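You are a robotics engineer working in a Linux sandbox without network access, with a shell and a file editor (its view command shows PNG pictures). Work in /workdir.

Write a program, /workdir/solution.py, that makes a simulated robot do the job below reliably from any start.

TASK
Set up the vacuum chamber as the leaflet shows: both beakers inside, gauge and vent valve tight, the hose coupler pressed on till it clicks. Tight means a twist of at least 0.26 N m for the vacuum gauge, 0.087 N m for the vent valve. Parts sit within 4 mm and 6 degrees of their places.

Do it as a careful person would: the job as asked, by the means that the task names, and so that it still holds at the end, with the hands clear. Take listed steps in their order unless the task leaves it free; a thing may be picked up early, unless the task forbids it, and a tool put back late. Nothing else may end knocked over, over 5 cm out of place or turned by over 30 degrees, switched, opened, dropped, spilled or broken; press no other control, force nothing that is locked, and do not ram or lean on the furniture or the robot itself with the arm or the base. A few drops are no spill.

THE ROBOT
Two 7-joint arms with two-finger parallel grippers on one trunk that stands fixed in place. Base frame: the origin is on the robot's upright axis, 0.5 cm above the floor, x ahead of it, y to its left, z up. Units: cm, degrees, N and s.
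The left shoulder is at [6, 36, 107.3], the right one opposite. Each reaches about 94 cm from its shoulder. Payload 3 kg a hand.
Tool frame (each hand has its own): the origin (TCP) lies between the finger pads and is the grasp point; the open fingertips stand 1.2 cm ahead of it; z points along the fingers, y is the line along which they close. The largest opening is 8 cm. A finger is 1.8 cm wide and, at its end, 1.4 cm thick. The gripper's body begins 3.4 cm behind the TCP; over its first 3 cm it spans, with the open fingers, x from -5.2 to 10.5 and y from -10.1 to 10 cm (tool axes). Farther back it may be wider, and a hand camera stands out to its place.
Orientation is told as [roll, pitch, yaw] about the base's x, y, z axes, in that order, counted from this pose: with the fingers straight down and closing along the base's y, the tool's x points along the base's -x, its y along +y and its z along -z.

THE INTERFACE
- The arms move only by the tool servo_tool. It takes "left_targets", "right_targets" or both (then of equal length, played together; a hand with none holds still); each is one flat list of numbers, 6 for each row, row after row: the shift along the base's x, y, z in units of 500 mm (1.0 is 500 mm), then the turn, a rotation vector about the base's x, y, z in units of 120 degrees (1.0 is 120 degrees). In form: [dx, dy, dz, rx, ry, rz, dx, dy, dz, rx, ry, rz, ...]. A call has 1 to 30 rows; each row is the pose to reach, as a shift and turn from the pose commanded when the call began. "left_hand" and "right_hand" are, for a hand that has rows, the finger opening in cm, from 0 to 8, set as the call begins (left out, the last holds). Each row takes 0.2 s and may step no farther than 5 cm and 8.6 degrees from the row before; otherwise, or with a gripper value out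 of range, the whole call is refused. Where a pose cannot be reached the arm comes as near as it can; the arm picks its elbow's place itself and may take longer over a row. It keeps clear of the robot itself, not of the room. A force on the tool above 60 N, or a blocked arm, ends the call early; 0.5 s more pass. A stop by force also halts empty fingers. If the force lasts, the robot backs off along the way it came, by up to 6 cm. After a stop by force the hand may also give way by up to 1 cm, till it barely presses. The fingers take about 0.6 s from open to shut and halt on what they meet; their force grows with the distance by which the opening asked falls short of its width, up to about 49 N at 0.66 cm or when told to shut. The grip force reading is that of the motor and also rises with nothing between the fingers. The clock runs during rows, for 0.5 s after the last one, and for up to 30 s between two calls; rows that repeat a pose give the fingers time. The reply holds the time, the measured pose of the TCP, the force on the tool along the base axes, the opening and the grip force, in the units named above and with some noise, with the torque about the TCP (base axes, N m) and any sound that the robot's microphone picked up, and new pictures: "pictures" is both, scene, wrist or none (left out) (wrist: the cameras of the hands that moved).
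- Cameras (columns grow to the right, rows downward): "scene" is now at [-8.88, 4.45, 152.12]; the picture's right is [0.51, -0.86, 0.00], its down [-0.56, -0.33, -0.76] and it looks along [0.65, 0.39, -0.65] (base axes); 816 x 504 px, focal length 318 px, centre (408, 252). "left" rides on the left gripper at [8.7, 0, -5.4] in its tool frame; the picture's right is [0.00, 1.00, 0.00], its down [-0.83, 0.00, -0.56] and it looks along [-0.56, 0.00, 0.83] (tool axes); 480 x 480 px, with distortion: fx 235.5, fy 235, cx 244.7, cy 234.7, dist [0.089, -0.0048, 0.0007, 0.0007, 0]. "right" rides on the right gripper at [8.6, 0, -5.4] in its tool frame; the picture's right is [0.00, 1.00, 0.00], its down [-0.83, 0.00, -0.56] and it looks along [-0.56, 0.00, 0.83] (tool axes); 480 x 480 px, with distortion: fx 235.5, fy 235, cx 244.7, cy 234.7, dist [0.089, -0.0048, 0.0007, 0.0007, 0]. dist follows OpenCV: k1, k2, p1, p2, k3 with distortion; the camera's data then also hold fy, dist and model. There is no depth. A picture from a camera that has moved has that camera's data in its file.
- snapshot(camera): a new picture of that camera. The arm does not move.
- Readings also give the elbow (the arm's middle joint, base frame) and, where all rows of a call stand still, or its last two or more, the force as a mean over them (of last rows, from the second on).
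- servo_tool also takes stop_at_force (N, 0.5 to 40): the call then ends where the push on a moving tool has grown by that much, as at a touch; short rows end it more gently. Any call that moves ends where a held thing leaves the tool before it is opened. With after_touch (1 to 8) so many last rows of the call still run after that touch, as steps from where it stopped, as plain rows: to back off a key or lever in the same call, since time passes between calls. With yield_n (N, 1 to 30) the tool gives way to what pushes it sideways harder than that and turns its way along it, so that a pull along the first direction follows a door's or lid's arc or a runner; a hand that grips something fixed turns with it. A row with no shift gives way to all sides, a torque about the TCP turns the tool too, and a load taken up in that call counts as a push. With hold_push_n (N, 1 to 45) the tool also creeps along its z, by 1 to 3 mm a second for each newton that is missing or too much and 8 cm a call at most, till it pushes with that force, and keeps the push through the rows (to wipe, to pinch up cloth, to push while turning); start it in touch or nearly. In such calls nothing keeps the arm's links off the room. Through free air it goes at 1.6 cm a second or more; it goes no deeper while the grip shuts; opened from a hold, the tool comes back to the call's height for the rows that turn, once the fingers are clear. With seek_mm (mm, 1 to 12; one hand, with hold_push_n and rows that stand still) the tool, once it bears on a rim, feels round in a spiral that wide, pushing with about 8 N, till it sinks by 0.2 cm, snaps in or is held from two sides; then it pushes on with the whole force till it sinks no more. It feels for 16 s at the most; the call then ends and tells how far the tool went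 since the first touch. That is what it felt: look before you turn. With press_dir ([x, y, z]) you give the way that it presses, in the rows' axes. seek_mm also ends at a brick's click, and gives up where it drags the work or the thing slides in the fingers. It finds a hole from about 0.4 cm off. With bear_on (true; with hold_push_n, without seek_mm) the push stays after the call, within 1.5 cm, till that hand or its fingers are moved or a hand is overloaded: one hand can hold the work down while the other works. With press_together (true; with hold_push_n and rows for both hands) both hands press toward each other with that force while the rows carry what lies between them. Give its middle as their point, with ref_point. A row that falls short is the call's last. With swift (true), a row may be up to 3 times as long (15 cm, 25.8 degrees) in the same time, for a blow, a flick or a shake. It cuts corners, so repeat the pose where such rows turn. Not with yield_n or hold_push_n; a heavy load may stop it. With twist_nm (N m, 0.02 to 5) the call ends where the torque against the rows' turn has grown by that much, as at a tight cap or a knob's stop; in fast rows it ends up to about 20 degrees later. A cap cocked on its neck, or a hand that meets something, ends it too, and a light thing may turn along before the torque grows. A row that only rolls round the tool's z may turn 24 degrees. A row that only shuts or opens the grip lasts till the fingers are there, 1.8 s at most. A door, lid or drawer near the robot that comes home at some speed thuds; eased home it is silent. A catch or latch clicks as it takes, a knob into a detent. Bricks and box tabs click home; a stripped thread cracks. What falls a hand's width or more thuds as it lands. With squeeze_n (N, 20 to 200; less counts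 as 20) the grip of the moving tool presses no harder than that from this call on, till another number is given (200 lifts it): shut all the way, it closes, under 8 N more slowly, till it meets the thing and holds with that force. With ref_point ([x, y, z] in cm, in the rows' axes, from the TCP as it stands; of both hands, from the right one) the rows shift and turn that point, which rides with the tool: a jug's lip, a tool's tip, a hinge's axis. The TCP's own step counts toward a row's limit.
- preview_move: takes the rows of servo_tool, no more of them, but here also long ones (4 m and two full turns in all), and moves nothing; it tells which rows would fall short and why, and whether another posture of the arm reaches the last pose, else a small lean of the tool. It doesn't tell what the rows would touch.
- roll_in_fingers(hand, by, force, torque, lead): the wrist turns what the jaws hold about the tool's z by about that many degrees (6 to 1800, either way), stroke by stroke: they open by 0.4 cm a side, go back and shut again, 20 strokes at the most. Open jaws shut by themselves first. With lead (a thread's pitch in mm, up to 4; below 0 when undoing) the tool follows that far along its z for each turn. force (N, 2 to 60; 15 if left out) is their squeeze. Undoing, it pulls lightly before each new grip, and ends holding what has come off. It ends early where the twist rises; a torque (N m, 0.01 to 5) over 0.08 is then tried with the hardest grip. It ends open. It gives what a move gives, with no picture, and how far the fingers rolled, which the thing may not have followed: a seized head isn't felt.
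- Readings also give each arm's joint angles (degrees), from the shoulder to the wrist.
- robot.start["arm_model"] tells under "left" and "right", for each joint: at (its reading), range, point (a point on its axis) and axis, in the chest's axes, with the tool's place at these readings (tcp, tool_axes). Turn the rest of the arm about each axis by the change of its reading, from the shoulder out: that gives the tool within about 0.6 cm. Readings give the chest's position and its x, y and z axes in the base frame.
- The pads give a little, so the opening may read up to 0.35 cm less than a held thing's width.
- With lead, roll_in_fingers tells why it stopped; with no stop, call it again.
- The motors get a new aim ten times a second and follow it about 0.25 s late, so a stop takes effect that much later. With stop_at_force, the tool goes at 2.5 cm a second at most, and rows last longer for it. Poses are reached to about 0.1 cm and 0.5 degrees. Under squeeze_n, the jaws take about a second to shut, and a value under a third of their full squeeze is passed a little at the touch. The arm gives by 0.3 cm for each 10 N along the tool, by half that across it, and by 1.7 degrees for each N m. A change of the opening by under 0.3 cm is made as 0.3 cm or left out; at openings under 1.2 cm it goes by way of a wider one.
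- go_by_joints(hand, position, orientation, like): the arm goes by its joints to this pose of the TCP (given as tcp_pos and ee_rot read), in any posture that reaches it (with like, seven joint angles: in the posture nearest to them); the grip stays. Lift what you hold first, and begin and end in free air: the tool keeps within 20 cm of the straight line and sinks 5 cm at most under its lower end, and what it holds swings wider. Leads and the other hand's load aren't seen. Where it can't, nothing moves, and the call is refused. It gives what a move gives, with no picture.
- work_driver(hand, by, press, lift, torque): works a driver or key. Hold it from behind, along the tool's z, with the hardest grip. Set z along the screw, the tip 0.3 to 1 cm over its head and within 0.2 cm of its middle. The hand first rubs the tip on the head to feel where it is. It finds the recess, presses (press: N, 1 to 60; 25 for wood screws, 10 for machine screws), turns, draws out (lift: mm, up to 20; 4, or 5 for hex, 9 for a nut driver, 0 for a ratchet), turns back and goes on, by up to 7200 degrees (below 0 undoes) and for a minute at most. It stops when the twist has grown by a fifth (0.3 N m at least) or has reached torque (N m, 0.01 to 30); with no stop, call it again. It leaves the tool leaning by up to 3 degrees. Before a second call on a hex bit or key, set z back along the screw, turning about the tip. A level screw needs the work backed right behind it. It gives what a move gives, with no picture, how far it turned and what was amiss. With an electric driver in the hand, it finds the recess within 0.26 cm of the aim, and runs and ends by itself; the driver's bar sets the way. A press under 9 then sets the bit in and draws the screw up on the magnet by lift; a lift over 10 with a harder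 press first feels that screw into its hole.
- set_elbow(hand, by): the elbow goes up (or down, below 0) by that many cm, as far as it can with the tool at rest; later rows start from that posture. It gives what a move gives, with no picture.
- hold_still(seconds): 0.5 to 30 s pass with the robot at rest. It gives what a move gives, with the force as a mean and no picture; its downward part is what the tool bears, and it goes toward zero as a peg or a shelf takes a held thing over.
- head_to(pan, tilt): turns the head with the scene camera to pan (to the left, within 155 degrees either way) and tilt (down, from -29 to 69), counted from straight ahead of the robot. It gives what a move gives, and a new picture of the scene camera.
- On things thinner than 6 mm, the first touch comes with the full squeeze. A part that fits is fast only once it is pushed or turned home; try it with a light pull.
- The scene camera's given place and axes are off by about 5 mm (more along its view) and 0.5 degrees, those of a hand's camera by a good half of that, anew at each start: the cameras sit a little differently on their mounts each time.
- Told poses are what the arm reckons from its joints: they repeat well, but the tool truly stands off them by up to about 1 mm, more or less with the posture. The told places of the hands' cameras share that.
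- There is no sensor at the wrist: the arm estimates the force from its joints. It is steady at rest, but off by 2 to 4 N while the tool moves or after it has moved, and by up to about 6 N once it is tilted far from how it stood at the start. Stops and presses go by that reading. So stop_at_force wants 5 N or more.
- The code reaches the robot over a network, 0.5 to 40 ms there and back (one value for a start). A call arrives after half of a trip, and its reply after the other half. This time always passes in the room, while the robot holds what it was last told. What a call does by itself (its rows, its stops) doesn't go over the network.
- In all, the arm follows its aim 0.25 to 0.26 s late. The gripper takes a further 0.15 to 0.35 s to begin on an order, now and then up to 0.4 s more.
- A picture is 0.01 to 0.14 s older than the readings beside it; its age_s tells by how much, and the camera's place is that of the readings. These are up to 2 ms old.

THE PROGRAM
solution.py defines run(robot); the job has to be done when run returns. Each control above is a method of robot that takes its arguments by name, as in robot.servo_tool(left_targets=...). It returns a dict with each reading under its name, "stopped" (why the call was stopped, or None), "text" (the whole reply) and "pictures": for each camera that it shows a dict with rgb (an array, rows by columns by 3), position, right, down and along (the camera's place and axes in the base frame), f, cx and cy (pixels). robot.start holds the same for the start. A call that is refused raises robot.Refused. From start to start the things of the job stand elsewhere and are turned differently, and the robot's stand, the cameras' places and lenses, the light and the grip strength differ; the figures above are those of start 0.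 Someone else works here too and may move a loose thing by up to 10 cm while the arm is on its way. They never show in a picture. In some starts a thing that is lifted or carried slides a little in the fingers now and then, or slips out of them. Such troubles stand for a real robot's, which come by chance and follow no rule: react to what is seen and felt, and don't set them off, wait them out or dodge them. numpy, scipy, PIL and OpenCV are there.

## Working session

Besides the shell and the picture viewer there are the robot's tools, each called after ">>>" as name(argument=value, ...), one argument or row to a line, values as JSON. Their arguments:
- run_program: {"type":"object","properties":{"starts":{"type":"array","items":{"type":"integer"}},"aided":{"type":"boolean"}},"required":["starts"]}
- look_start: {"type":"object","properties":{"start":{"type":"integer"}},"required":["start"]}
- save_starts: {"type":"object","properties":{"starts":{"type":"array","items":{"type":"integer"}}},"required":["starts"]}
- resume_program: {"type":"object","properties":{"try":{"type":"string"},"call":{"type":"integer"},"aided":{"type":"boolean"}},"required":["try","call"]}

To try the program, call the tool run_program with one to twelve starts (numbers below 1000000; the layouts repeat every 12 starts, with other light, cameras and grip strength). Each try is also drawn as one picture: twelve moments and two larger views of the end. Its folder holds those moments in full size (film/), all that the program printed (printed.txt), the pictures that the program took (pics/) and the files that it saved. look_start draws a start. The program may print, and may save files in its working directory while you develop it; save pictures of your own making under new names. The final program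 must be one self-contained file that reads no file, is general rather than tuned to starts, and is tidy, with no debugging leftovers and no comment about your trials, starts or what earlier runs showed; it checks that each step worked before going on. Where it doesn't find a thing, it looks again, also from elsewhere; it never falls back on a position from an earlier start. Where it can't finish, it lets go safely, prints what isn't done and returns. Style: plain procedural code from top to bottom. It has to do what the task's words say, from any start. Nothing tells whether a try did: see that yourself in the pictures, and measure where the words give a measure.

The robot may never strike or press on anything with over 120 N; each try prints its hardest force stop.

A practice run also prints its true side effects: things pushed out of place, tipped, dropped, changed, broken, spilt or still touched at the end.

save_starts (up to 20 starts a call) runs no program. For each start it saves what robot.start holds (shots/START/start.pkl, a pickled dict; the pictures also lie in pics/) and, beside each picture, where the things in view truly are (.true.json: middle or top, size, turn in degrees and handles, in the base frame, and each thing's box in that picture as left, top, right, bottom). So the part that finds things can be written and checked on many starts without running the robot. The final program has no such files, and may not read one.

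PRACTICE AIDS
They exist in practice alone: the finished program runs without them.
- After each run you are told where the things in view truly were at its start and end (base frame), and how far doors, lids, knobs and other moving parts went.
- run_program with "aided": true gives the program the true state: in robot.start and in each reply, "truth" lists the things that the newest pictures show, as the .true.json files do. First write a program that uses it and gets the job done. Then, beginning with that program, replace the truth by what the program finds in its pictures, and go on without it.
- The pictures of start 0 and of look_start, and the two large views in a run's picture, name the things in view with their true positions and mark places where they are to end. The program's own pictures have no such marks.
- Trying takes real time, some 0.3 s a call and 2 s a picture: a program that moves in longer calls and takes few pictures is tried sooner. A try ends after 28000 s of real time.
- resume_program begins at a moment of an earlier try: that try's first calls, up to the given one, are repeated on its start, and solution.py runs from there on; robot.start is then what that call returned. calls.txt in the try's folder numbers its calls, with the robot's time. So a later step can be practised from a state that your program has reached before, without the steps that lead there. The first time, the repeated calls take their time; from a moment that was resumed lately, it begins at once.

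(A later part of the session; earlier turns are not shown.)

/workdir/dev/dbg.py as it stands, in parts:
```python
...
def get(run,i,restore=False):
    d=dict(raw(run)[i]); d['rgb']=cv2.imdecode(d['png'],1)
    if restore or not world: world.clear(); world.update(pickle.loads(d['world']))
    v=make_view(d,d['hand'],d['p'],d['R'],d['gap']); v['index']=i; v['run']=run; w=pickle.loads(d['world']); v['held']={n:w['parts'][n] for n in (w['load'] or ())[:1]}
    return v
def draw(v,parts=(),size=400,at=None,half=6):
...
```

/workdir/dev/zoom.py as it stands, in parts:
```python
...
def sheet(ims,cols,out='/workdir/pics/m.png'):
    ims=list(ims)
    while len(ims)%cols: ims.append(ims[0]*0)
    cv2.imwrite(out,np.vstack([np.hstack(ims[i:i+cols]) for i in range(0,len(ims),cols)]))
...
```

View /workdir/runs/021_start77/film.png

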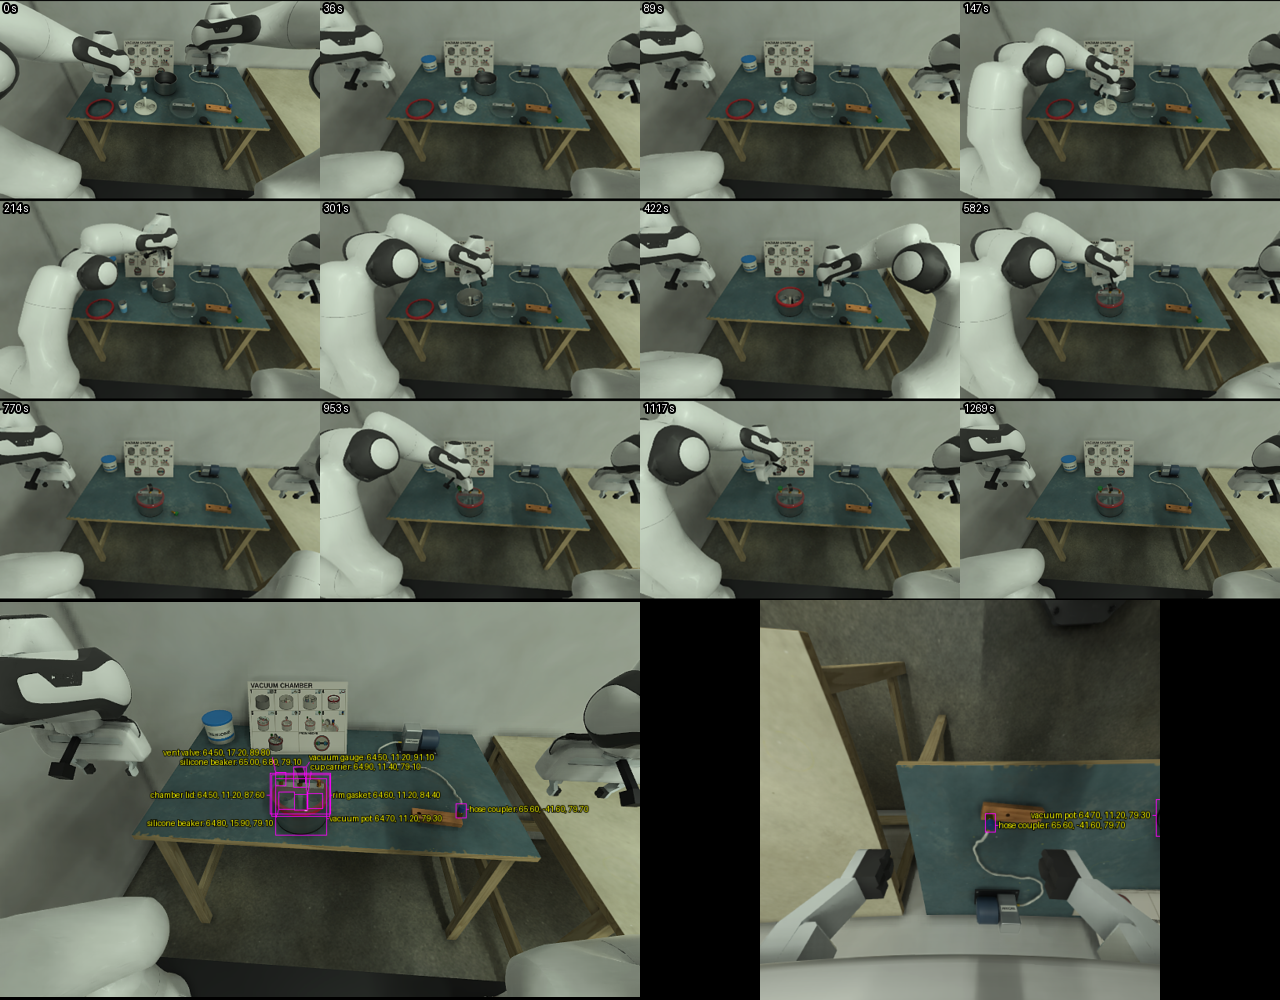

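```bash
cd /workdir/dev && cat sol/b_shapes.py sol/c_vision.py
```

```text
# ---------------------------------------------------------------- shapes of the parts
# A part's frame has its origin at the foot and z along its axis. An outline is a tuple of arrays with
# a row for each edge point: place, direction of the edge, direction into the part, the colour that
# grows in that direction, and whether the eye can see the point.

LIGHT = np.array([0.58, 0.58, 0.58])
RED = np.array([0.82, -0.41, -0.41])
GREEN = np.array([-0.5, 0.8, -0.3])
BLUE = np.array([-0.6, -0.17, 0.78])
BRASS = np.array([0.7, 0.1, -0.7])
BLACK = np.array([0.2, -0.75, -0.6])
ANY = np.zeros(3)
ABOUT_Y = np.array([Z, X, Y]).T

POT_RIM, POT_FLOOR, SOCKET, SOCKET_FLOOR = 10.5, 0.5, 4.6, 0.5
GASKET_SKIRT, BAR_TOP, PORT_SPACING, NIPPLE_FOOT = 1.0, 3.8, 6.0, 4.2


def join(*outlines):
    return tuple(np.concatenate(column) for column in zip(*outlines))


def only(outline, keep):
    return outline[:4] + (outline[4] & keep,)


def line(a, b, inward, colour, count, seen=True):
    a, b = np.asarray(a, float), np.asarray(b, float)
    ones = np.ones((count, 1))
    points = a + (np.arange(count)[:, None] + 0.5) / count * (b - a)
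    return points, ones * (b - a) / length(b - a), ones * inward, ones * colour, np.full(count, bool(seen))


def ring(centre, radius, colour, count, frame=LEVEL):
    out = circle(np.zeros(3), 1, count, frame)
    return (centre + radius * out, np.cross(frame[:, 2], out), -out, np.tile(colour, (count, 1)),
            np.ones(count, bool))


def facing(outline, eye):
    """For each point of a ring, how much its outer wall is turned to the eye."""
    sight = eye - outline[0]
    return -np.sum(outline[2] * sight, 1) / length(sight)


def half(outline, eye, near):
    """The near (1) or far (-1) half of a ring."""
    return only(outline, near * facing(outline, eye) > 0.08)


def rim(centre, radius, end, colour, count, eye, frame=LEVEL):
    """The silhouette of a cylinder's upper (1) or lower (-1) end."""
    edge = ring(centre, radius, colour, count, frame)
    wall, face = facing(edge, eye), end * (eye - centre) @ frame[:, 2]
    return edge[0], edge[1], edge[2] - end * frame[:, 2], edge[3], (wall * face < 0) & (np.abs(wall) > 0.08)


def flanks(a, radius_a, b, radius_b, colour, count, eye):
    """The two straight sides of a cone's silhouette."""
    a, b = np.asarray(a, float), np.asarray(b, float)
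    axis = (b - a) / length(b - a)
    height = (eye - a) @ axis
    toward = eye - a - height * axis
    cos = (radius_a + (radius_b - radius_a) * height / length(b - a)) / length(toward)
    seen, cos, toward = abs(cos) < 0.9, np.clip(cos, -0.9, 0.9), toward / length(toward)
    outs = [cos * toward + side * np.sqrt(1 - cos ** 2) * np.cross(axis, toward) for side in (-1, 1)]
    return join(*[line(a + radius_a * out, b + radius_b * out, -out, colour, count, seen) for out in outs])


def behind(outline, eye, centre, radius, top):
    """Which points an upright pillar hides."""
    points, sight = outline[0], eye - outline[0]
    exit_at = np.clip((top - points[:, 2]) / np.maximum(sight[:, 2], 1e-6), 0, 1)
    nearest = np.sum((centre - points)[:, :2] * sight[:, :2], 1) / np.maximum(length(sight[:, :2]) ** 2, 1e-6)
    return apart(points + np.clip(nearest, 0, exit_at)[:, None] * sight, centre) < radius


def pot_outline(eye):
    return join(ring(POT_RIM * Z, 8.6, LIGHT, 48), ring(POT_RIM * Z, 8.25, -LIGHT, 48),
                flanks(Z, 8.55, 9 * Z, 8.55, ANY, 8, eye))


def carrier_outline(eye):
    plate = join(rim(0.45 * Z, 7.95, 1, LIGHT, 40, eye), rim(0 * Z, 7.95, -1, LIGHT, 40, eye),
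                 *[ring(side * SOCKET * X + 1.6 * Z, radius, colour, 24)
                   for side in (-1, 1) for radius, colour in ((2.22, -LIGHT), (2.63, LIGHT))])
    return join(only(plate, ~behind(plate, eye, 0 * Z, 1.2, 9)), ring(9 * Z, 0.9, ANY, 12),
                flanks(7.4 * Z, 0.9, 8.8 * Z, 0.9, ANY, 3, eye), flanks(3 * Z, 0.7, 6.5 * Z, 0.7, ANY, 4, eye))


def beaker_outline(eye):
    return join(rim(8 * Z, 2.66, 1, LIGHT, 28, eye), rim(0 * Z, 1.93, -1, ANY, 20, eye),
                only(half(ring(8 * Z, 2.43, -LIGHT, 28), eye, 1), eye[2] > 9),
                flanks(0.5 * Z, 2.09, 7.5 * Z, 2.58, ANY, 10, eye),
                only(half(ring(4.45 * Z, 2.33, -BLUE, 20), eye, 1), eye[2] > 6))


def gasket_outline(eye):
    return join(rim(1.6 * Z, 9.24, 1, RED, 48, eye), rim(0 * Z, 9.24, -1, RED, 48, eye),
                half(ring(1.6 * Z, 7.8, -RED, 48), eye, 1), half(ring(1.15 * Z, 7.8, -RED, 48), eye, -1))


def lid_outline(eye):
    top, nipple = BAR_TOP * Z, PORT_SPACING * X
    bar = join(*[line(top + s * 1.2 * Y - 7.5 * X, top + s * 1.2 * Y + 7.5 * X, -s * Y, LIGHT, 20) for s in (-1, 1)],
               *[line(top + s * 7.5 * X - 1.2 * Y, top + s * 7.5 * X + 1.2 * Y, -s * X, LIGHT, 5) for s in (-1, 1)],
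               ring(top, 0.7, -LIGHT, 14), ring(top - nipple, 0.52, -LIGHT, 14))
    return join(only(bar, ~behind(bar, eye, nipple, 0.95, 6.1)), rim(nipple + 6 * Z, 0.44, 1, BRASS, 10, eye),
                flanks(nipple + 4.6 * Z, 0.5, nipple + 5.8 * Z, 0.5, BRASS, 4, eye),
                rim(1.6 * Z, 9.6, 1, ANY, 24, eye), rim(0.6 * Z, 9.6, -1, ANY, 24, eye))


def holder_outline(eye):
    edges = []
    for axis, reach, along, count in ((Y, 2.4, 8.2 * X, 16), (X, 8.2, 2.4 * Y, 10)):
        for out in (axis, -axis):
            middle = reach * out + 2 * Z * (eye @ out < reach)
            edges.append(line(middle - along, middle + along, -out, BRASS, count))
    return join(*edges)


def coupler_outline(eye):
    barb = flanks(3.07 * Z + 1.2 * Y, 0.42, 3.07 * Z + 2.1 * Y, 0.42, BRASS, 4, eye)
    return join(rim(4 * Z, 1.0, 1, BLUE, 20, eye), half(ring(2.15 * Z, 1.05, BLUE, 20), eye, 1),
                flanks(2.3 * Z, 1.03, 3.8 * Z, 1.03, BLUE, 5, eye), flanks(0.2 * Z, 1.02, 1.9 * Z, 1.02, ANY, 5, eye),
                rim(0.03 * Z, 1.0, -1, ANY, 14, eye), only(barb, ~behind(barb, eye, 0 * Z, 1.1, 4)))


def stem_outline(thread, hexagon, eye):
    return join(rim(0.09 * Z, thread - 0.08, -1, BRASS, 14, eye),
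                flanks(0.2 * Z, thread, 0.8 * Z, thread, BRASS, 3, eye),
                flanks(1.1 * Z, hexagon, 2.2 * Z, hexagon, BRASS, 4, eye))


def gauge_outline(eye):
    middle = 4.8 * Z
    case = join(*[rim(middle + s * 1.08 * Y, 2.47, s, BLACK, 36, eye, ABOUT_Y) for s in (-1, 1)],
                flanks(middle - 1.1 * Y, 2.47, middle + 1.1 * Y, 2.47, BLACK, 4, eye))
    return join(only(case, (np.abs(case[0][:, 0]) > 1.2) | (case[0][:, 2] > 4.8)),
                only(stem_outline(0.6, 0.87, eye), angle_between(eye, Z) > 45))


def valve_outline(eye):
    slant = angle_between(eye, Z)
    return join(rim(3.25 * Z, 1.46, -1, GREEN, 24, eye), rim(4.77 * Z, 1.38, 1, GREEN, 24, eye),
                flanks(3.4 * Z, 1.5, 4.5 * Z, 1.5, GREEN, 5, eye), only(stem_outline(0.39, 0.74, eye), slant > 35),
                only(flanks(2.6 * Z, 0.36, 3.0 * Z, 0.36, BRASS, 2, eye), 60 < slant < 110))


def steps(start, stop, spacing=1.2):
    return np.linspace(start, stop, int(np.ceil(abs(stop - start) / spacing)) + 1)


def drum(radius, low, high, bore=0.0, centre=0 * Z, frame=LEVEL):
    """Points on the wall and the upper end of a cylinder."""
    rings = [(radius, z) for z in steps(low, high)] + [(r, high) for r in steps(bore, radius)[:-1]]
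    return np.concatenate([circle(centre + z * frame[:, 2], r, int(5.3 * r) + 4, frame) for r, z in rings])


def block(half_length, half_width, top):
    return np.array([(x, y, z) for x in steps(-half_length, half_length) for y in steps(-half_width, half_width)
                     for z in (top - 1.2, top)])


def stroke(a, b):
    return np.linspace(a, b, 16)


def lying(height, rise=0.0, roll=0.0):
    """A rest with the part's axis along x and, before it is rolled, its y upward."""
    return rot(-rise * Y) @ rot(roll * X) @ np.array([Y, Z, X]).T, height


STANDING, ON_HOLDER = (LEVEL, 0.0), (LEVEL, 2.0)

# Middle and spread of each colour as log lightness, warmth and greenness against the grey of the fingers.
COLOURS = {
    'white': ((0.15, 0.04, 0.0), (0.4, 0.13, 0.06)),
    'steel': ((-0.9, 0.0, 0.0), (0.8, 0.1, 0.05)),
    'black': ((-1.1, 0.0, -0.02), (0.55, 0.1, 0.05)),
    'red': ((-0.65, 1.1, -0.3), (0.6, 0.5, 0.28)),
    'green': ((-0.85, -0.12, 0.6), (0.7, 0.4, 0.22)),
    'sky': ((-0.7, -0.64, 0.11), (0.7, 0.17, 0.11)),
    'cobalt': ((-0.6, -1.0, -0.08), (0.6, 0.3, 0.14)),
    'brass': ((-0.5, 1.0, 0.27), (0.7, 0.42, 0.14)),
    'wood': ((-0.2, 0.8, 0.08), (0.5, 0.38, 0.2)),
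}

# outline: see above; body: points of the surface that hide what is behind them; clear: further points of the surface;
# rests: how the part can sit on the table, as (R, height of its origin); spins: turns about its axis to try in a fit;
# paint: patches of one colour, as (points, radius around them, colour).
SHAPES = {
    'gasket': dict(outline=gasket_outline, rests=[STANDING], body=[drum(9.3, 0, 1.6, 7.8)],
                   paint=[(circle(1.5 * Z, 8.55, 60), 0.6, 'red')]),
    'carrier': dict(outline=carrier_outline, rests=[STANDING],
                    body=[drum(7.95, 0, 0.45), drum(0.9, 1, 9), *[drum(2.6, 1.6, 1.6, 2.6, s * SOCKET * X) for s in (-1, 1)]],
                    paint=[([0.5 * Z], 7.7, 'white')], spins=(0, -20, 20, -40, 40, -60, 60, -80, 80)),
    'pot': dict(outline=pot_outline, rests=[STANDING], body=[drum(8.5, 0, POT_RIM, 8.5)],
                paint=[(circle(POT_RIM * Z, 8.42, 160), 0.25, 'white'), ([POT_RIM * Z], 8.3, 'steel')]),
    'holder': dict(outline=holder_outline, rests=[STANDING], body=[block(8.2, 2.4, 2)],
                   paint=[(stroke(2 * Z - 6 * X, 2 * Z + 6 * X), 2.2, 'wood')]),
    'lid': dict(outline=lid_outline, rests=[STANDING],
                body=[block(7.1, 0.7, BAR_TOP - 0.4), drum(0.5, 4, 6, 0, PORT_SPACING * X)],
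                clear=[drum(9.6, 0, 1.6), block(7.5, 1.2, BAR_TOP)],
                paint=[(stroke(BAR_TOP * Z - 6.4 * X, BAR_TOP * Z + 4 * X), 1.1, 'white'),
                       ([PORT_SPACING * X + 4.6 * Z], 0.6, 'brass')], spins=(0, -8, 8, -16, 16)),
    'beaker': dict(outline=beaker_outline, rests=[STANDING, lying(2.0, 4.4)],
                   body=[drum(2.2, 0, 3.5, 2.2), drum(2.6, 4.5, 8, 2.6)],
                   paint=[([1.2 * Z], 1.8, 'sky'), (circle(7.5 * Z, 2.3, 30), 0.4, 'white')]),
    'coupler': dict(outline=coupler_outline, rests=[STANDING, lying(1.05, 0, 90), lying(1.05, 0, -90)],
                    body=[drum(1.05, 0, 4), drum(0.45, 1, 4, 0, 3.07 * Z, ABOUT_Y)],
                    paint=[([3.3 * Z], 0.9, 'cobalt'), ([3.07 * Z + 1.7 * Y], 0.45, 'brass')]),
    'gauge': dict(outline=gauge_outline, rests=[lying(1.1), lying(1.1, 0, 180)],
                  body=[drum(0.8, 0, 2.3), *[drum(2.5, -s * 1.1, s * 1.1, 0, 4.8 * Z, ABOUT_Y) for s in (-1, 1)]],
                  paint=[([4.8 * Z + 0.8 * Y], 2.4, 'black'), ([4.8 * Z - 1.1 * Y], 2.0, 'white'),
                         (stroke(0.5 * Z, 1.7 * Z), 0.6, 'brass')]),
    'valve': dict(outline=valve_outline, rests=[lying(1.5), lying(0.42, 18), lying(4.8, -90)],
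                  body=[drum(0.7, 0, 3), drum(1.5, 3.2, 4.8)],
                  paint=[([4 * Z], 1.1, 'green'), (stroke(0.6 * Z, 2 * Z), 0.55, 'brass')]),
}


def pose_of(part):
    return part['p'], part['R']


def body(part, see_through=True):
    shape = SHAPES[part['kind']]
    points = np.concatenate(shape['body'] + (shape.get('clear', []) if see_through else []))
    return part['p'] + world['scale'] * points @ part['R'].T


def middle(part):
    return body(part, see_through=False).mean(0)


# ---------------------------------------------------------------- measuring in pictures

# How far a fit may shift and turn a part: in upright axes, and for a part in the fingers in the tool's axes.
ON_SUPPORT = np.array([1, 1, 0.02, 0.2, 0.2, 15])
NEAR_SUPPORT = np.array([1, 1, 0.2, 0.2, 0.2, 15])
TOUCH_UP = np.array([0.4, 0.4, 0.04, 0.2, 0.2, 3])
ANY_HEIGHT = np.array([1, 1, 1, 0.2, 0.2, 15])
ANY_POSE = np.array([1, 1, 1, 6, 6, 15])
FIRM = np.array([0.02, 0.03, 0.02, 0.15, 0.1, 0.15])
SLID = np.array([0.3, 0.03, 0.3, 0.5, 0.2, 0.5])
SWUNG = np.array([0.3, 0.08, 0.05, 0.2, 0.3, 4])
TIPPED = np.array([0.3, 0.03, 0.3, 2, 1.5, 2])

CELL = 0.33
TABLE_AREA = np.array([[42, -72], [102, 90]])


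def camera(view):
    """A picture's eye and axes, corrected for how the camera sits on its mount."""
    error = world['mount'][view['hand']]
    axes = np.array([view['right'], view['down'], view['along']]).T
    return view['position'] + axes @ error[:3], axes @ rot(error[3:])


def project(view, points):
    eye, axes = camera(view)
    local = (points - eye) @ axes
    depth = np.maximum(local[..., 2], 0.01)
    x, y = np.clip(local[..., 0] / depth, -2, 2), np.clip(local[..., 1] / depth, -2, 2)
    k1, k2, p1, p2 = view.get('dist', np.zeros(4))[:4]
    r2 = x * x + y * y
    gain = 1 + r2 * (k1 + k2 * r2)
    u = x * gain + 2 * p1 * x * y + p2 * (r2 + 2 * x * x)
    v = y * gain + 2 * p2 * x * y + p1 * (r2 + 2 * y * y)
    return np.stack([u * view['f'] + view['cx'], v * view.get('fy', view['f']) + view['cy']], -1)


def make_view(picture, hand, p, R, gap):
    """A picture together with the mask of its pixels that the gripper leaves free."""
    image = cv2.GaussianBlur(picture['rgb'].astype(np.float32), (0, 0), 0.6)
    held = {name: dict(world['parts'][name]) for name in (world['load'] or ())[:1]}
    view = dict(picture, hand=hand, p=p, R=R, gap=gap, held=held, image=image, contrast=18 * np.sqrt(image + 5))
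    free = np.pad(np.ones(np.subtract(picture['rgb'].shape[:2], 2), np.uint8), 1)
    sections = [(1.0, (-0.1, 1.1), 1.2), (1.1, (-0.1, 1.9), -1.0), (1.4, (0.3, 3.5), -3.6)]
    solids = [[(x, side * (gap / 2 + y), z) for width, across, z in sections[i:i + 2] for x in (-width, width) for y in across]
              for side in (-1, 1) for i in (0, 1)]
    solids.append([(x, y, -3.3) for x in (-9, 2.5) for y in (-8, 0, 8)])
    for corners in solids:
        pixels = np.round(project(view, p + np.array(corners) @ R.T)).astype(np.int32)
        cv2.fillConvexPoly(free, cv2.convexHull(pixels), 0)
    view['free'] = cv2.erode(free, np.ones((7, 7), np.uint8))
    return view


def sample(image, pixels):
    return cv2.remap(image, pixels.astype(np.float32), None, cv2.INTER_CUBIC, borderMode=cv2.BORDER_REPLICATE)


def in_sight(view, pixels):
    columns, rows = np.moveaxis(np.clip(np.round(pixels), 0, np.subtract(view['free'].shape[::-1], 1)).astype(int), -1, 0)
    return view['free'][rows, columns] > 0


def outline_in(view, part):
    """A part's outline in the base frame, as the picture should show it."""
    eye = (camera(view)[0] - part['p']) @ part['R'] / world['scale']
    points, along, inward, colour, seen = SHAPES[part['kind']]['outline'](eye)
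    R = part['R'].T
    return part['p'] + world['scale'] * points @ R, along @ R, inward @ R, colour, seen


def unhidden(view, part):
    """Which points of a part's outline no other part covers."""
    points = outline_in(view, part)[0]
    sight = camera(view)[0] - points
    sight /= length(sight)[:, None]
    clear = np.ones(len(points), bool)
    for name, other in {**world['parts'], **view['held']}.items():
        if name != part['name'] and apart(other['p'], part['p']) < 28:
            offsets = body(other, see_through=False)[None] - points[:, None]
            ahead = np.einsum('ijk,ik->ij', offsets, sight)
            clear &= ~np.any((ahead > 1.3) & (length(offsets) ** 2 - ahead ** 2 < 0.7 ** 2), 1)
    return clear


def find_edges(view, part, clear, reach):
    """Seeks the picture's edges within `reach` steps across the outline. A step is a pixel, but 0.07 cm at least.

    Gives the points, their shift in steps per cm of movement, the shifts that are wanted and their weights.
    """
    points, along, inward, colour, seen = outline_in(view, part)
    nudged = project(view, points + 0.01 * np.stack(np.broadcast_arrays(0 * points, along, inward, X, Y, Z)))
    pixels, moved = nudged[0], (nudged[1:] - nudged[0]) / 0.01
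    use = seen & clear & in_sight(view, pixels) & (length(moved[0]) > 0.5)
    if use.sum() < 5:
        return None
    points, colour, pixels, moved = points[use], colour[use], pixels[use], moved[:, use]
    step = np.maximum(0.07 * view['f'] / length(points - view['position']), 1)[:, None]
    tangent = moved[0] / length(moved[0])[:, None]
    normal = tangent[:, ::-1] * [1, -1]
    normal *= np.where(np.sum(normal * moved[1], 1) < 0, -1, 1)[:, None]
    offsets = np.arange(-reach - 1.5, reach + 1.51, 0.5)
    profile = 0
    for aside in (-2, -1, 0, 1, 2):
        grid = pixels[:, None] + step[:, None] * (offsets[:, None] * normal[:, None] + aside * tangent[:, None])
        profile = profile + sample(view['contrast'], grid) / 5
    slope = profile[:, 4:] - profile[:, :-4]
    slope = np.where(colour.any(1)[:, None], np.sum(slope * colour[:, None], 2), length(slope) - 1.5)
    before, peak, after, offsets = slope[:, :-2], slope[:, 1:-1], slope[:, 2:], offsets[3:-3]
    merit = np.where((peak >= before) & (peak > after), peak, 0) * np.exp(-(offsets / reach) ** 2)
    best = np.arange(len(points)), np.argmax(merit, 1)
    bend = np.minimum(before[best] - 2 * peak[best] + after[best], -1e-6)
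    weight = np.clip((peak[best] - 2) / 10, 0, 1) * (merit[best] > 0)
    shift = np.where(weight > 0, offsets[best[1]] + 0.25 * (before[best] - after[best]) / bend, 0)
    return points, np.sum(moved[2:] * normal, 2).T / step, shift, weight


def fit(parts, views, slack=ON_SUPPORT, reaches=(6, 4, 3, 2), frame=None, calibrate=False):
    """Moves the parts till their outlines lie on the pictures' edges.

    slack tells how far they may shift along and turn about the axes of the pose `frame`, or upright axes at their
    foot. With calibrate, the cameras' mounts and the parts' scale are fitted too. Each part is given `match`, the
    share of its outline that was found.
    """
    frames = [frame or (part['p'], LEVEL) for part in parts]
    shared = np.array([0.3, 0.3, 0.3, 0.4, 0.4, 0.4] * 2 + [0.03]) * (1 if calibrate else 1e-6)
    prior = np.concatenate([slack] * len(parts) + [shared]) ** -2.0
    first = 6 * len(parts)
    pairs = [(i, view, unhidden(view, part)) for i, part in enumerate(parts) for view in views]
    total = np.zeros(len(prior))
    for reach in reaches:
        rows = []
        for i, view, clear in pairs:
            edges = find_edges(view, parts[i], clear, reach)
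            if edges is None:
                continue
            points, gain, shift, weight = edges
            eye, axes = camera(view)
            (pivot, turned), mount = frames[i], first + 6 * HANDS.index(view['hand'])
            jacobian = np.zeros((len(points), len(prior)))
            jacobian[:, 6 * i:6 * i + 6] = np.hstack([gain @ turned, np.radians(np.cross(points - pivot, gain)) @ turned])
            jacobian[:, mount:mount + 6] = -np.hstack([gain @ axes, np.radians(np.cross(points - eye, gain)) @ axes])
            jacobian[:, -1] = np.sum((points - parts[i]['p']) * gain, 1)
            rows.append((jacobian, shift, weight, np.full(len(points), i)))
        if not rows:
            for part in parts:
                part['match'] = 0.0
            return
        jacobian, shift, weight, owner = join(*rows)
        step = np.zeros(len(prior))
        for softness in (0.6, 0.4, 0.25, 0.25):
            trust = weight / (1 + ((shift - jacobian @ step) / (softness * reach)) ** 2) ** 2
            step = np.linalg.solve(jacobian.T @ (jacobian * trust[:, None]) + np.diag(prior),
                                   jacobian.T @ (trust * shift) - prior * total)
        total += step
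        for part, (pivot, turned), change in zip(parts, frames, step[:first].reshape(-1, 6)):
            turn = rot(turned @ change[3:])
            part['p'], part['R'] = pivot + turn @ (part['p'] - pivot) + turned @ change[:3], turn @ part['R']
        for hand, change in zip(HANDS, step[first:-1].reshape(2, 6)):
            world['mount'][hand] += change
        world['scale'] *= 1 + step[-1]
    found = (np.abs(shift - jacobian @ step) < 1) * np.minimum(1, 3 * weight)
    for i, part in enumerate(parts):
        part['match'] = found[owner == i].sum() / (np.sum(owner == i) + 6)


# ---------------------------------------------------------------- finding parts

def hues(pixels):
    """Log lightness, warmth and greenness."""
    return np.log(10 + np.maximum(pixels, 0)) @ np.array([[1 / 3, 1, -0.5], [1 / 3, 0, 1], [1 / 3, -1, -0.5]], np.float32)


def finger_grey(view):
    points = np.array([(1.0, side * (view['gap'] / 2 + y), z) for side in (-1, 1) for y, z in ((1.2, -1.6), (1.5, -2.2), (1.8, -2.6))])
    return hues(sample(view['image'], project(view, view['p'] + points[None] @ view['R'].T)))[0]


def map_places(area, height):
    x, y = np.meshgrid(*[np.arange(low, high, CELL) for low, high in area.T], indexing='ij')
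    return np.stack([x, y, np.full(x.shape, height)], -1)


def merged(views, places, measure):
    """A measure of each place's hues, averaged over the pictures that show the place."""
    total, weights = np.zeros(places.shape[:2]), np.full(places.shape[:2], 0.01)
    for view in views:
        pixels = project(view, places)
        sight = camera(view)[0] - places
        weight = in_sight(view, pixels) * (sight[..., 2] / length(sight)) ** 3
        total += weight * measure(hues(sample(view['image'], pixels)) - world['grey'][view['hand']])
        weights += weight
    return (total / weights).astype(np.float32)


def colour_map(views, places, colour):
    """How well each place has the colour."""
    centre, spread = COLOURS[colour]
    return merged(views, places, lambda hue: (1 + length((hue - centre) / spread) ** 2 / 4) ** -3)


def patch_kernel(points, radius):
    """Weighs a patch of a map against a band around it."""
    span = int((length(points[:, :2]).max() + radius + 1.6) / CELL)
    cells = np.stack(np.mgrid[-span:span + 1, -span:span + 1], -1) * CELL
    outside = cKDTree(points[:, :2]).query(cells)[0] - radius
    patch, band = outside < 0, (outside > 0.25) & (outside < min(0.6 + radius, 1.5))
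    return (patch / patch.sum() - 0.7 * band / band.sum()).astype(np.float32)


def likely_poses(kind, R0, height, views, area, taken):
    """The poses at `height`, turned from R0 about the upright, in which the paint agrees best with the pictures."""
    yaws, scores = np.arange(0, 360, 15), []
    for points, radius, colour in SHAPES[kind]['paint']:
        points = world['scale'] * np.array(points) @ R0.T
        if points.mean(0) @ R0[:, 1] * R0[2, 1] > -0.5:
            likeness = colour_map(views, map_places(area, height + points[:, 2].mean()), colour)
            scores.append([cv2.filter2D(likeness, -1, patch_kernel(points @ rot(yaw * Z).T, radius)) for yaw in yaws])
    scores = np.exp(np.log(np.maximum(scores, 0.01)).mean(0))
    places, best, turn = map_places(area, height), scores.max(0), scores.argmax(0)
    for place in taken:
        best[apart(places, place) < 3] = 0
    poses, least = [], 0.35 * best.max()
    while len(poses) < 5 and best.max() > least:
        cell = np.unravel_index(np.argmax(best), best.shape)
        poses.append((places[cell], rot(yaws[turn[cell]] * Z) @ R0, best[cell]))
        best[apart(places, places[cell]) < 3] = 0
    return poses


def best_views(views, p, count=4):
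    views = [view for view in views if in_sight(view, project(view, p))]
    return sorted(views, key=lambda view: length(view['position'] - p) + apart(view['position'], p))[:count]


def best_fit(part, views, slack):
    """A copy of the part, fitted to the pictures from where it is."""
    trials = [dict(part, R=part['R'] @ rot(spin * Z)) for spin in SHAPES[part['kind']].get('spins', [0])]
    for count, trial in enumerate(trials, 1):
        fit([trial], views, slack, (8, 6, 4, 3, 2))
        if trial['match'] > 0.75:
            break
    return max(trials[:count], key=lambda trial: trial['match'] + 0.04 * (trial is trials[0]))


def find(name, views, area, rests, slack=ON_SUPPORT):
    """The pose of the named part within `area` that best explains the pictures, as a new part, or None."""
    kind = name.split()[-1]
    twins = [part for other, part in world['parts'].items() if part['kind'] == kind and other != name]
    best, best_merit = None, 0.0
    for R0, height in rests:
        height = world['table'] + height * world['scale']
        for p, R, paint in likely_poses(kind, R0, height, views, area, [twin['p'] for twin in twins]):
            trial = dict(name=name, kind=kind, p=p, R=R)
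            trial = best_fit(trial, best_views(views, middle(trial)), slack)
            merit = trial['match'] * paint ** 0.25
            if merit > best_merit and all(apart(middle(trial), middle(twin)) > 4 for twin in twins):
                best, best_merit = trial, merit
    return best


def map_table(views):
    """The outline of the green table top."""
    places = map_places(TABLE_AREA, world['table'])
    parts = np.concatenate([body(part) for part in world['parts'].values()])
    from_parts = cKDTree(parts[:, :2]).query(places[..., :2])[0]
    tint = merged(views, places, lambda hue: hue[..., 2] - hue[..., 1] / 2)
    bare = tint > 0.55 * np.median(tint[(from_parts > 3) & (from_parts < 6)])
    bare = cv2.morphologyEx(bare.astype(np.uint8), cv2.MORPH_OPEN, np.ones((9, 9), np.uint8))
    patches = cv2.connectedComponents(bare)[1]
    top = np.isin(patches, patches[(from_parts < 4) & (bare > 0)]) | (from_parts < CELL)
    columns, rows = cv2.convexHull(cv2.findNonZero(top.astype(np.uint8)))[:, 0].T
    world['edge'] = places[rows, columns, :2].astype(np.float32)


def trace_hose(views):
    """Follows the hose from the coupler to where it has left the parts behind."""
    coupler = world['parts']['coupler']
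    start, hose = coupler['p'] + coupler['R'] @ (2.2 * Y + 3.07 * Z), []
    direction = coupler['R'][:, 1]
    for _ in range(12):
        turns = [(turn, sag) for turn in range(-24, 25, 8) for sag in (-0.8, -0.4, 0, 0.2)]
        ends = np.array([start + 2 * rot(turn * Z) @ direction + sag * Z for turn, sag in turns])
        ends[:, 2] = np.maximum(ends[:, 2], world['table'] + 0.4)
        stretches = np.linspace(start, ends, 5)[1:]
        best = np.argmax(colour_map(views, stretches, 'white').mean(0) - 0.002 * np.abs(turns).sum(1))
        hose.append(stretches[:, best])
        start, direction = ends[best], rot(turns[best][0] * Z) @ direction
    world['hose'] = np.concatenate(hose)


def inside_table(p):
    """How far a place lies within the table's edge."""
    return cv2.pointPolygonTest(world['edge'], (float(p[0]), float(p[1])), True)
```

```bash
cd /workdir/dev && cat ed.py && cat dbg.py && cat v3.py
```

```text
def sub(f,*pairs):
    p='/workdir/dev/sol/'+f+'.py'; s=open(p).read()
    for a,b in zip(pairs[::2],pairs[1::2]):
        assert s.count(a)==1,(f,s.count(a),a); s=s.replace(a,b)
    open(p,'w').write(s)
def func(f,name,text):
    import re
    p='/workdir/dev/sol/'+f+'.py'; s=open(p).read()
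    m=re.search(r'^def %s\(.*?(?=^\n\n|\Z)'%name,s,re.S|re.M); assert m,name
    end=m.end()+(2 if not text.strip() else 0)
    open(p,'w').write(s[:m.start()]+(text.strip('\n')+'\n' if text.strip() else '')+s[end:])
import pickle,glob,sys,copy,time
exec(open('/workdir/dev/lib.py').read())
from zoom import sheet
np.set_printoptions(precision=2,suppress=True,linewidth=200)
_C={}
def raw(run):
    if run not in _C:
        d=glob.glob('/workdir/runs/%s_start%s'%tuple(run.split(':')))[0]
        _C[run]=[v for f in sorted(glob.glob(d+'/views*.pkl')) for v in pickle.load(open(f,'rb'))]
    return _C[run]
def get(run,i,restore=False):
    d=dict(raw(run)[i]); d['rgb']=cv2.imdecode(d['png'],1)
    if restore or not world: world.clear(); world.update(pickle.loads(d['world']))
    v=make_view(d,d['hand'],d['p'],d['R'],d['gap']); v['index']=i; v['run']=run; w=pickle.loads(d['world']); v['held']={n:w['parts'][n] for n in (w['load'] or ())[:1]}
    return v
def draw(v,parts=(),size=400,at=None,half=6):
    im=(255*(v['rgb'][:,:,::-1]/255.)**.7).astype(np.uint8)
    c,s=np.array([240.,240]),size/480
    if at is not None:
        c=project(v,np.array(at,float)); s=size/2/(half*v['f']/length(at-v['position']))
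    im=cv2.warpAffine(im,np.array([[s,0,size/2-s*c[0]],[0,s,size/2-s*c[1]]]),(size,size),flags=cv2.INTER_CUBIC)
    for part,col in zip(parts,[(0,255,255),(255,0,255),(0,255,0),(255,255,0)]*3):
        P,_,_,_,seen=outline_in(v,part)
        for q in (project(v,P[seen])-c)*s+size/2: cv2.circle(im,(int(q[0]),int(q[1])),1,col,-1)
    cv2.putText(im,'%s v%d'%(v['run'],v['index']),(3,14),0,.5,(0,255,255)); return im
def truth(v,word): return [t for t in v['truth'] or [] if word in t['name']]
def drawfit(v,part,size=400,half=None):
    at=middle(part); half=half or footprint(part)*1.5+1
    im=draw(v,[],size,at,half); c=project(v,at); s=size/2/(half*v['f']/length(at-v['position']))
    e=find_edges(v,part,unhidden(v,part),2)
    if e:
        for q,sh,w in zip((project(v,e[0])-c)*s+size/2,e[2],e[3]): cv2.circle(im,(int(q[0]),int(q[1])),2,(0,0,255) if w<.2 else (0,255,0) if abs(sh)<1 else (0,255,255),-1)
    cv2.putText(im,'m%d'%(100*part['match']),(3,30),0,.5,(0,255,255)); return im
if __name__=='__main__':
    ims=[]
    for a in sys.argv[2:]:
        run,idx,*names=a.split('/')
        for i in idx.split(','):
            v=get(run,int(i),True); ims.append(draw(v,[p for n,p in world['parts'].items() if any(k in n for k in names)],int(sys.argv[1])))
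    sheet(ims,1600//int(sys.argv[1]))
from bench import *
ims=[]
for a in sys.argv[1:]:
    run,i=a.split('/'); v=get(run,int(i),True); n=world['load'][0]; p0=dict(world['parts'][n]); measure_load(v); p=world['parts'][n]
    e,t=err(p0,v); pt=dict(p0,p=p0['p']-e)
    big=p['kind'] in('gasket','lid','carrier')
    ims.append(draw(v,[p,pt],400,None if big else middle(p),5))
sheet(ims,4)
```

```bash
cd /workdir/dev && ./lg 021 72 | sed -n '/place_part coupler/,$p' | cut -c1-170
```

```text
 463 1060 place_part coupler
 468 1073 refit -> True v[85, 86] coupler c[72.44 -17.84 77.47] y-86 t0.0 m82 | err [0.04 -0.04 -0.03] y-85.0 t0
 468 1073 seated -> False [array([11.02, -45.42, -12.65])]
 468 1073 first_in_reach -> right coupler w2.1 o4.3 [71.84 -17.88 78.88] yaw 163 lean 21 => [60.82 27.54 91.53] yaw 88 lean 22 cost 3.1/6.2 of 12
 471 1085 refit -> True v[85, 86, 87] coupler c[72.45 -17.84 77.45] y-85 t0.0 m71 | err [0.05 -0.04 -0.05] y-85.0 t0
 473 1090 take -> gap 2.09 hold [1.26 -0.03 3.12] [-135.55 -94.93 26.31]
 477 1098 measure_load -> v88 hold [0.98 -0.02 3.56] [-135.58 -94.94 26.34] coupler c[55.74 27.62 100.69] y-161 t0.2 m63 | err [0.04 0.42 -0.31] y-159.0 t0
 477 1098 refit -> True v[88] lid c[61.01 33.41 86.9] y-91 t0.3 m73 | err [0.01 -0.09 -0.1] y-91.0 t0
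 480 1102 measure_load -> v89 hold [0.97 -0.03 3.55] [-135.57 -94.94 26.34] coupler c[61.07 26.91 96.91] y-161 t0.2 m60 | err [0.07 0.41 -0.29] y-159.0 t0
 480 1102 refit -> True v[88, 89] lid c[61. 33.41 86.9] y-91 t0.3 m78 | err [0. -0.09 -0.1] y-91.0 t0
 484 1106 ! stopped in row 8 (right hand): the force on the tool changed by as muc [60.86, 26.91, 93.31] F [-1.4, 0.2, 2.2] Tz -0.06
 484 1108 touch_down -> 1.54 off [0.07 -0.06] F [-1.4 0.2 2.2] 
 488 1111 ! stopped in row 8 (right hand): the force on the tool changed by as muc [60.86, 26.86, 93.29] F [-0.6, -0.8, 2.2] Tz 0.0
 488 1113 touch_down -> 1.52 off [0.04 0.02] F [-0.6 -0.8 2.2] 
 492 1116 ! stopped in row 9 (right hand): the force on the tool changed by as muc [60.87, 27.11, 93.3] F [-0.5, -0.1, 2.0] Tz 0.01
 492 1118 touch_down -> 1.53 off [0.05 -0.01] F [-0.5 -0.1 2.] 
 496 1121 ! stopped in row 7 (right hand): the force on the tool changed by as muc [60.67, 26.97, 93.27] F [-1.2, 0.9, 2.0] Tz -0.08
 496 1123 touch_down -> 1.50 off [-0.01 -0.02] F [-1.2 0.9 2.] 
 500 1126 ! stopped in row 8 (right hand): the force on the tool changed by as muc [61.02, 26.97, 93.31] F [0.0, 0.6, 1.9] Tz 0.07
 500 1128 touch_down -> 1.54 off [0.04 -0.01] F [0. 0.6 1.9] 
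 504 1131 ! stopped in row 9 (right hand): the force on the tool changed by as muc [60.88, 26.78, 93.31] F [-1.5, 1.3, 1.7] Tz -0.09
 504 1133 touch_down -> 1.54 off [0.07 0.07] F [-1.5 1.3 1.7] 
 508 1136 ! stopped in row 9 (right hand): the force on the tool changed by as muc [60.91, 27.25, 93.29] F [-0.6, -0.9, 1.1] Tz -0.03
 508 1138 touch_down -> 1.52 off [0.08 -0.] F [-0.6 -0.9 1.1] 
 512 1141 ! stopped in row 9 (right hand): the force on the tool changed by as muc [60.75, 26.89, 93.29] F [-0.9, 0.8, 1.2] Tz -0.01
 512 1144 touch_down -> 1.52 off [0.1 0.06] F [-0.9 0.8 1.2] 
 516 1146 ! stopped in row 8 (right hand): the force on the tool changed by as muc [61.05, 27.12, 93.31] F [-0.7, 0.8, 3.1] Tz 0.03
 516 1148 touch_down -> 1.54 off [0.09 -0.01] F [-0.7 0.8 3.1] 
 520 1152 ! stopped in row 8 (right hand): the force on the tool changed by as muc [61.02, 26.87, 93.31] F [-0.9, -0.4, 1.6] Tz 0.01
 520 1154 touch_down -> 1.54 off [0.06 0.02] F [-0.9 -0.4 1.6] 
 524 1156 ! stopped in row 8 (right hand): the force on the tool changed by as muc [60.75, 27.1, 93.31] F [0.1, 0.5, 0.8] Tz 0.04
 524 1158 touch_down -> 1.54 off [0.05 -0.01] F [0.1 0.5 0.8] 
 525 1160 insert -> False off [-0.07 0.12 2.74] coupler c[60.99 26.95 92.85] y-161 t0.3 m60 | err [0.09 0.35 -0.35] y-159.0 t1
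 525 1160 place_part RAISED the coupler did not go into its place
 525 1160 recover coupler
 529 1173 ! stopped in row 14 (right hand): the force on the tool changed by as mu [61.49, 1.95, 76.81] F [-0.2, 1.6, 1.8] Tz 0.19
 531 1180 place_part coupler
 537 1197 refit -> True v[90, 91] coupler c[61.78 1.58 75.16] y-103 t0.3 m75 | err [0.08 -0.02 -0.34] y-106.0 t1
 537 1197 seated -> False [array([0.33, -25.69, -14.96])]
 537 1197 first_in_reach -> left coupler w2.1 o4.3 [61.19 1.72 76.56] yaw -33 lean 0 => [60.87 27.41 91.52] yaw -46 lean 0 cost 0.6/1.7 of 12
 540 1208 refit -> True v[90, 91, 92] coupler c[61.84 1.55 75.17] y-104 t0.3 m60 | err [0.14 -0.05 -0.33] y-106.0 t1
 542 1214 take -> gap 2.09 hold [0.02 0.04 3.37] [-103.18 147.16 -0.25]
 545 1220 measure_load -> v93 hold [-0.01 0.05 3.15] [-103.21 147.19 -0.35] coupler c[57.51 23.49 100.41] y-116 t0.2 m77 | err [0.11 -0.01 -0.09] y-118.0 t0
 545 1220 refit -> True v[93] lid c[61.02 33.59 86.9] y-91 t0.3 m73 | err [0.02 0.09 -0.1] y-91.0 t0
 548 1224 measure_load -> v94 hold [-0.01 0.05 3.15] [-103.21 147.2 -0.36] coupler c[61.43 27.32 96.14] y-116 t0.2 m77 | err [0.13 0.02 -0.06] y-118.0 t0
 548 1224 refit -> True v[93, 94] lid c[61.03 33.57 86.9] y-91 t0.3 m82 | err [0.03 0.07 -0.1] y-91.0 t0
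 552 1228 ! stopped in row 15 (left hand): the force on the tool changed by as muc [60.93, 27.52, 91.38] F [-0.4, -1.9, 2.6] Tz 0.16
 553 1232 touch_down -> 0.11 off [0.05 -0.01] F [-0.9 -3.1 7.] 
 553 1232 insert -> True off [0.05 -0.01 0.11] coupler c[61.49 27.29 90.22] y-117 t0.3 m77 | err [0.19 -0.01 -0.08] y-119.0 t0
 558 1237 ! ['heard: snap'] [60.95, 27.46, 91.25] F [-6.2, -0.1, 39.4] Tz 0.2
 559 1239 press_home -> True
 565 1250 refit -> True v[95, 96] coupler c[61.41 27.28 90.2] y-118 t0.4 m83 | err [0.01 0.08 0.] y-119.0 t0
 565 1250 refit -> True v[95, 96] lid c[61.01 33.55 86.9] y-91 t0.3 m72 | err [0.01 0.05 -0.1] y-91.0 t0
 565 1250 seated -> True [array([-0.02, 0.03, 0.09])]
 565 1250 place_part -> True
```

```bash
cd /workdir/dev && python3 v3.py 021:72/88 021:72/89 021:72/93 021:72/94 && cp ../pics/m.png ../pics/m1.png && python3 - <<'E'
from dbg import *
ims=[]
for i in (91,92,93,94):
    v=get('021:77',i,True); ims.append(draw(v,[],400,[65.6,-41.6,79.7],7))
sheet(ims,4)
E
```

```text
(no output)
```

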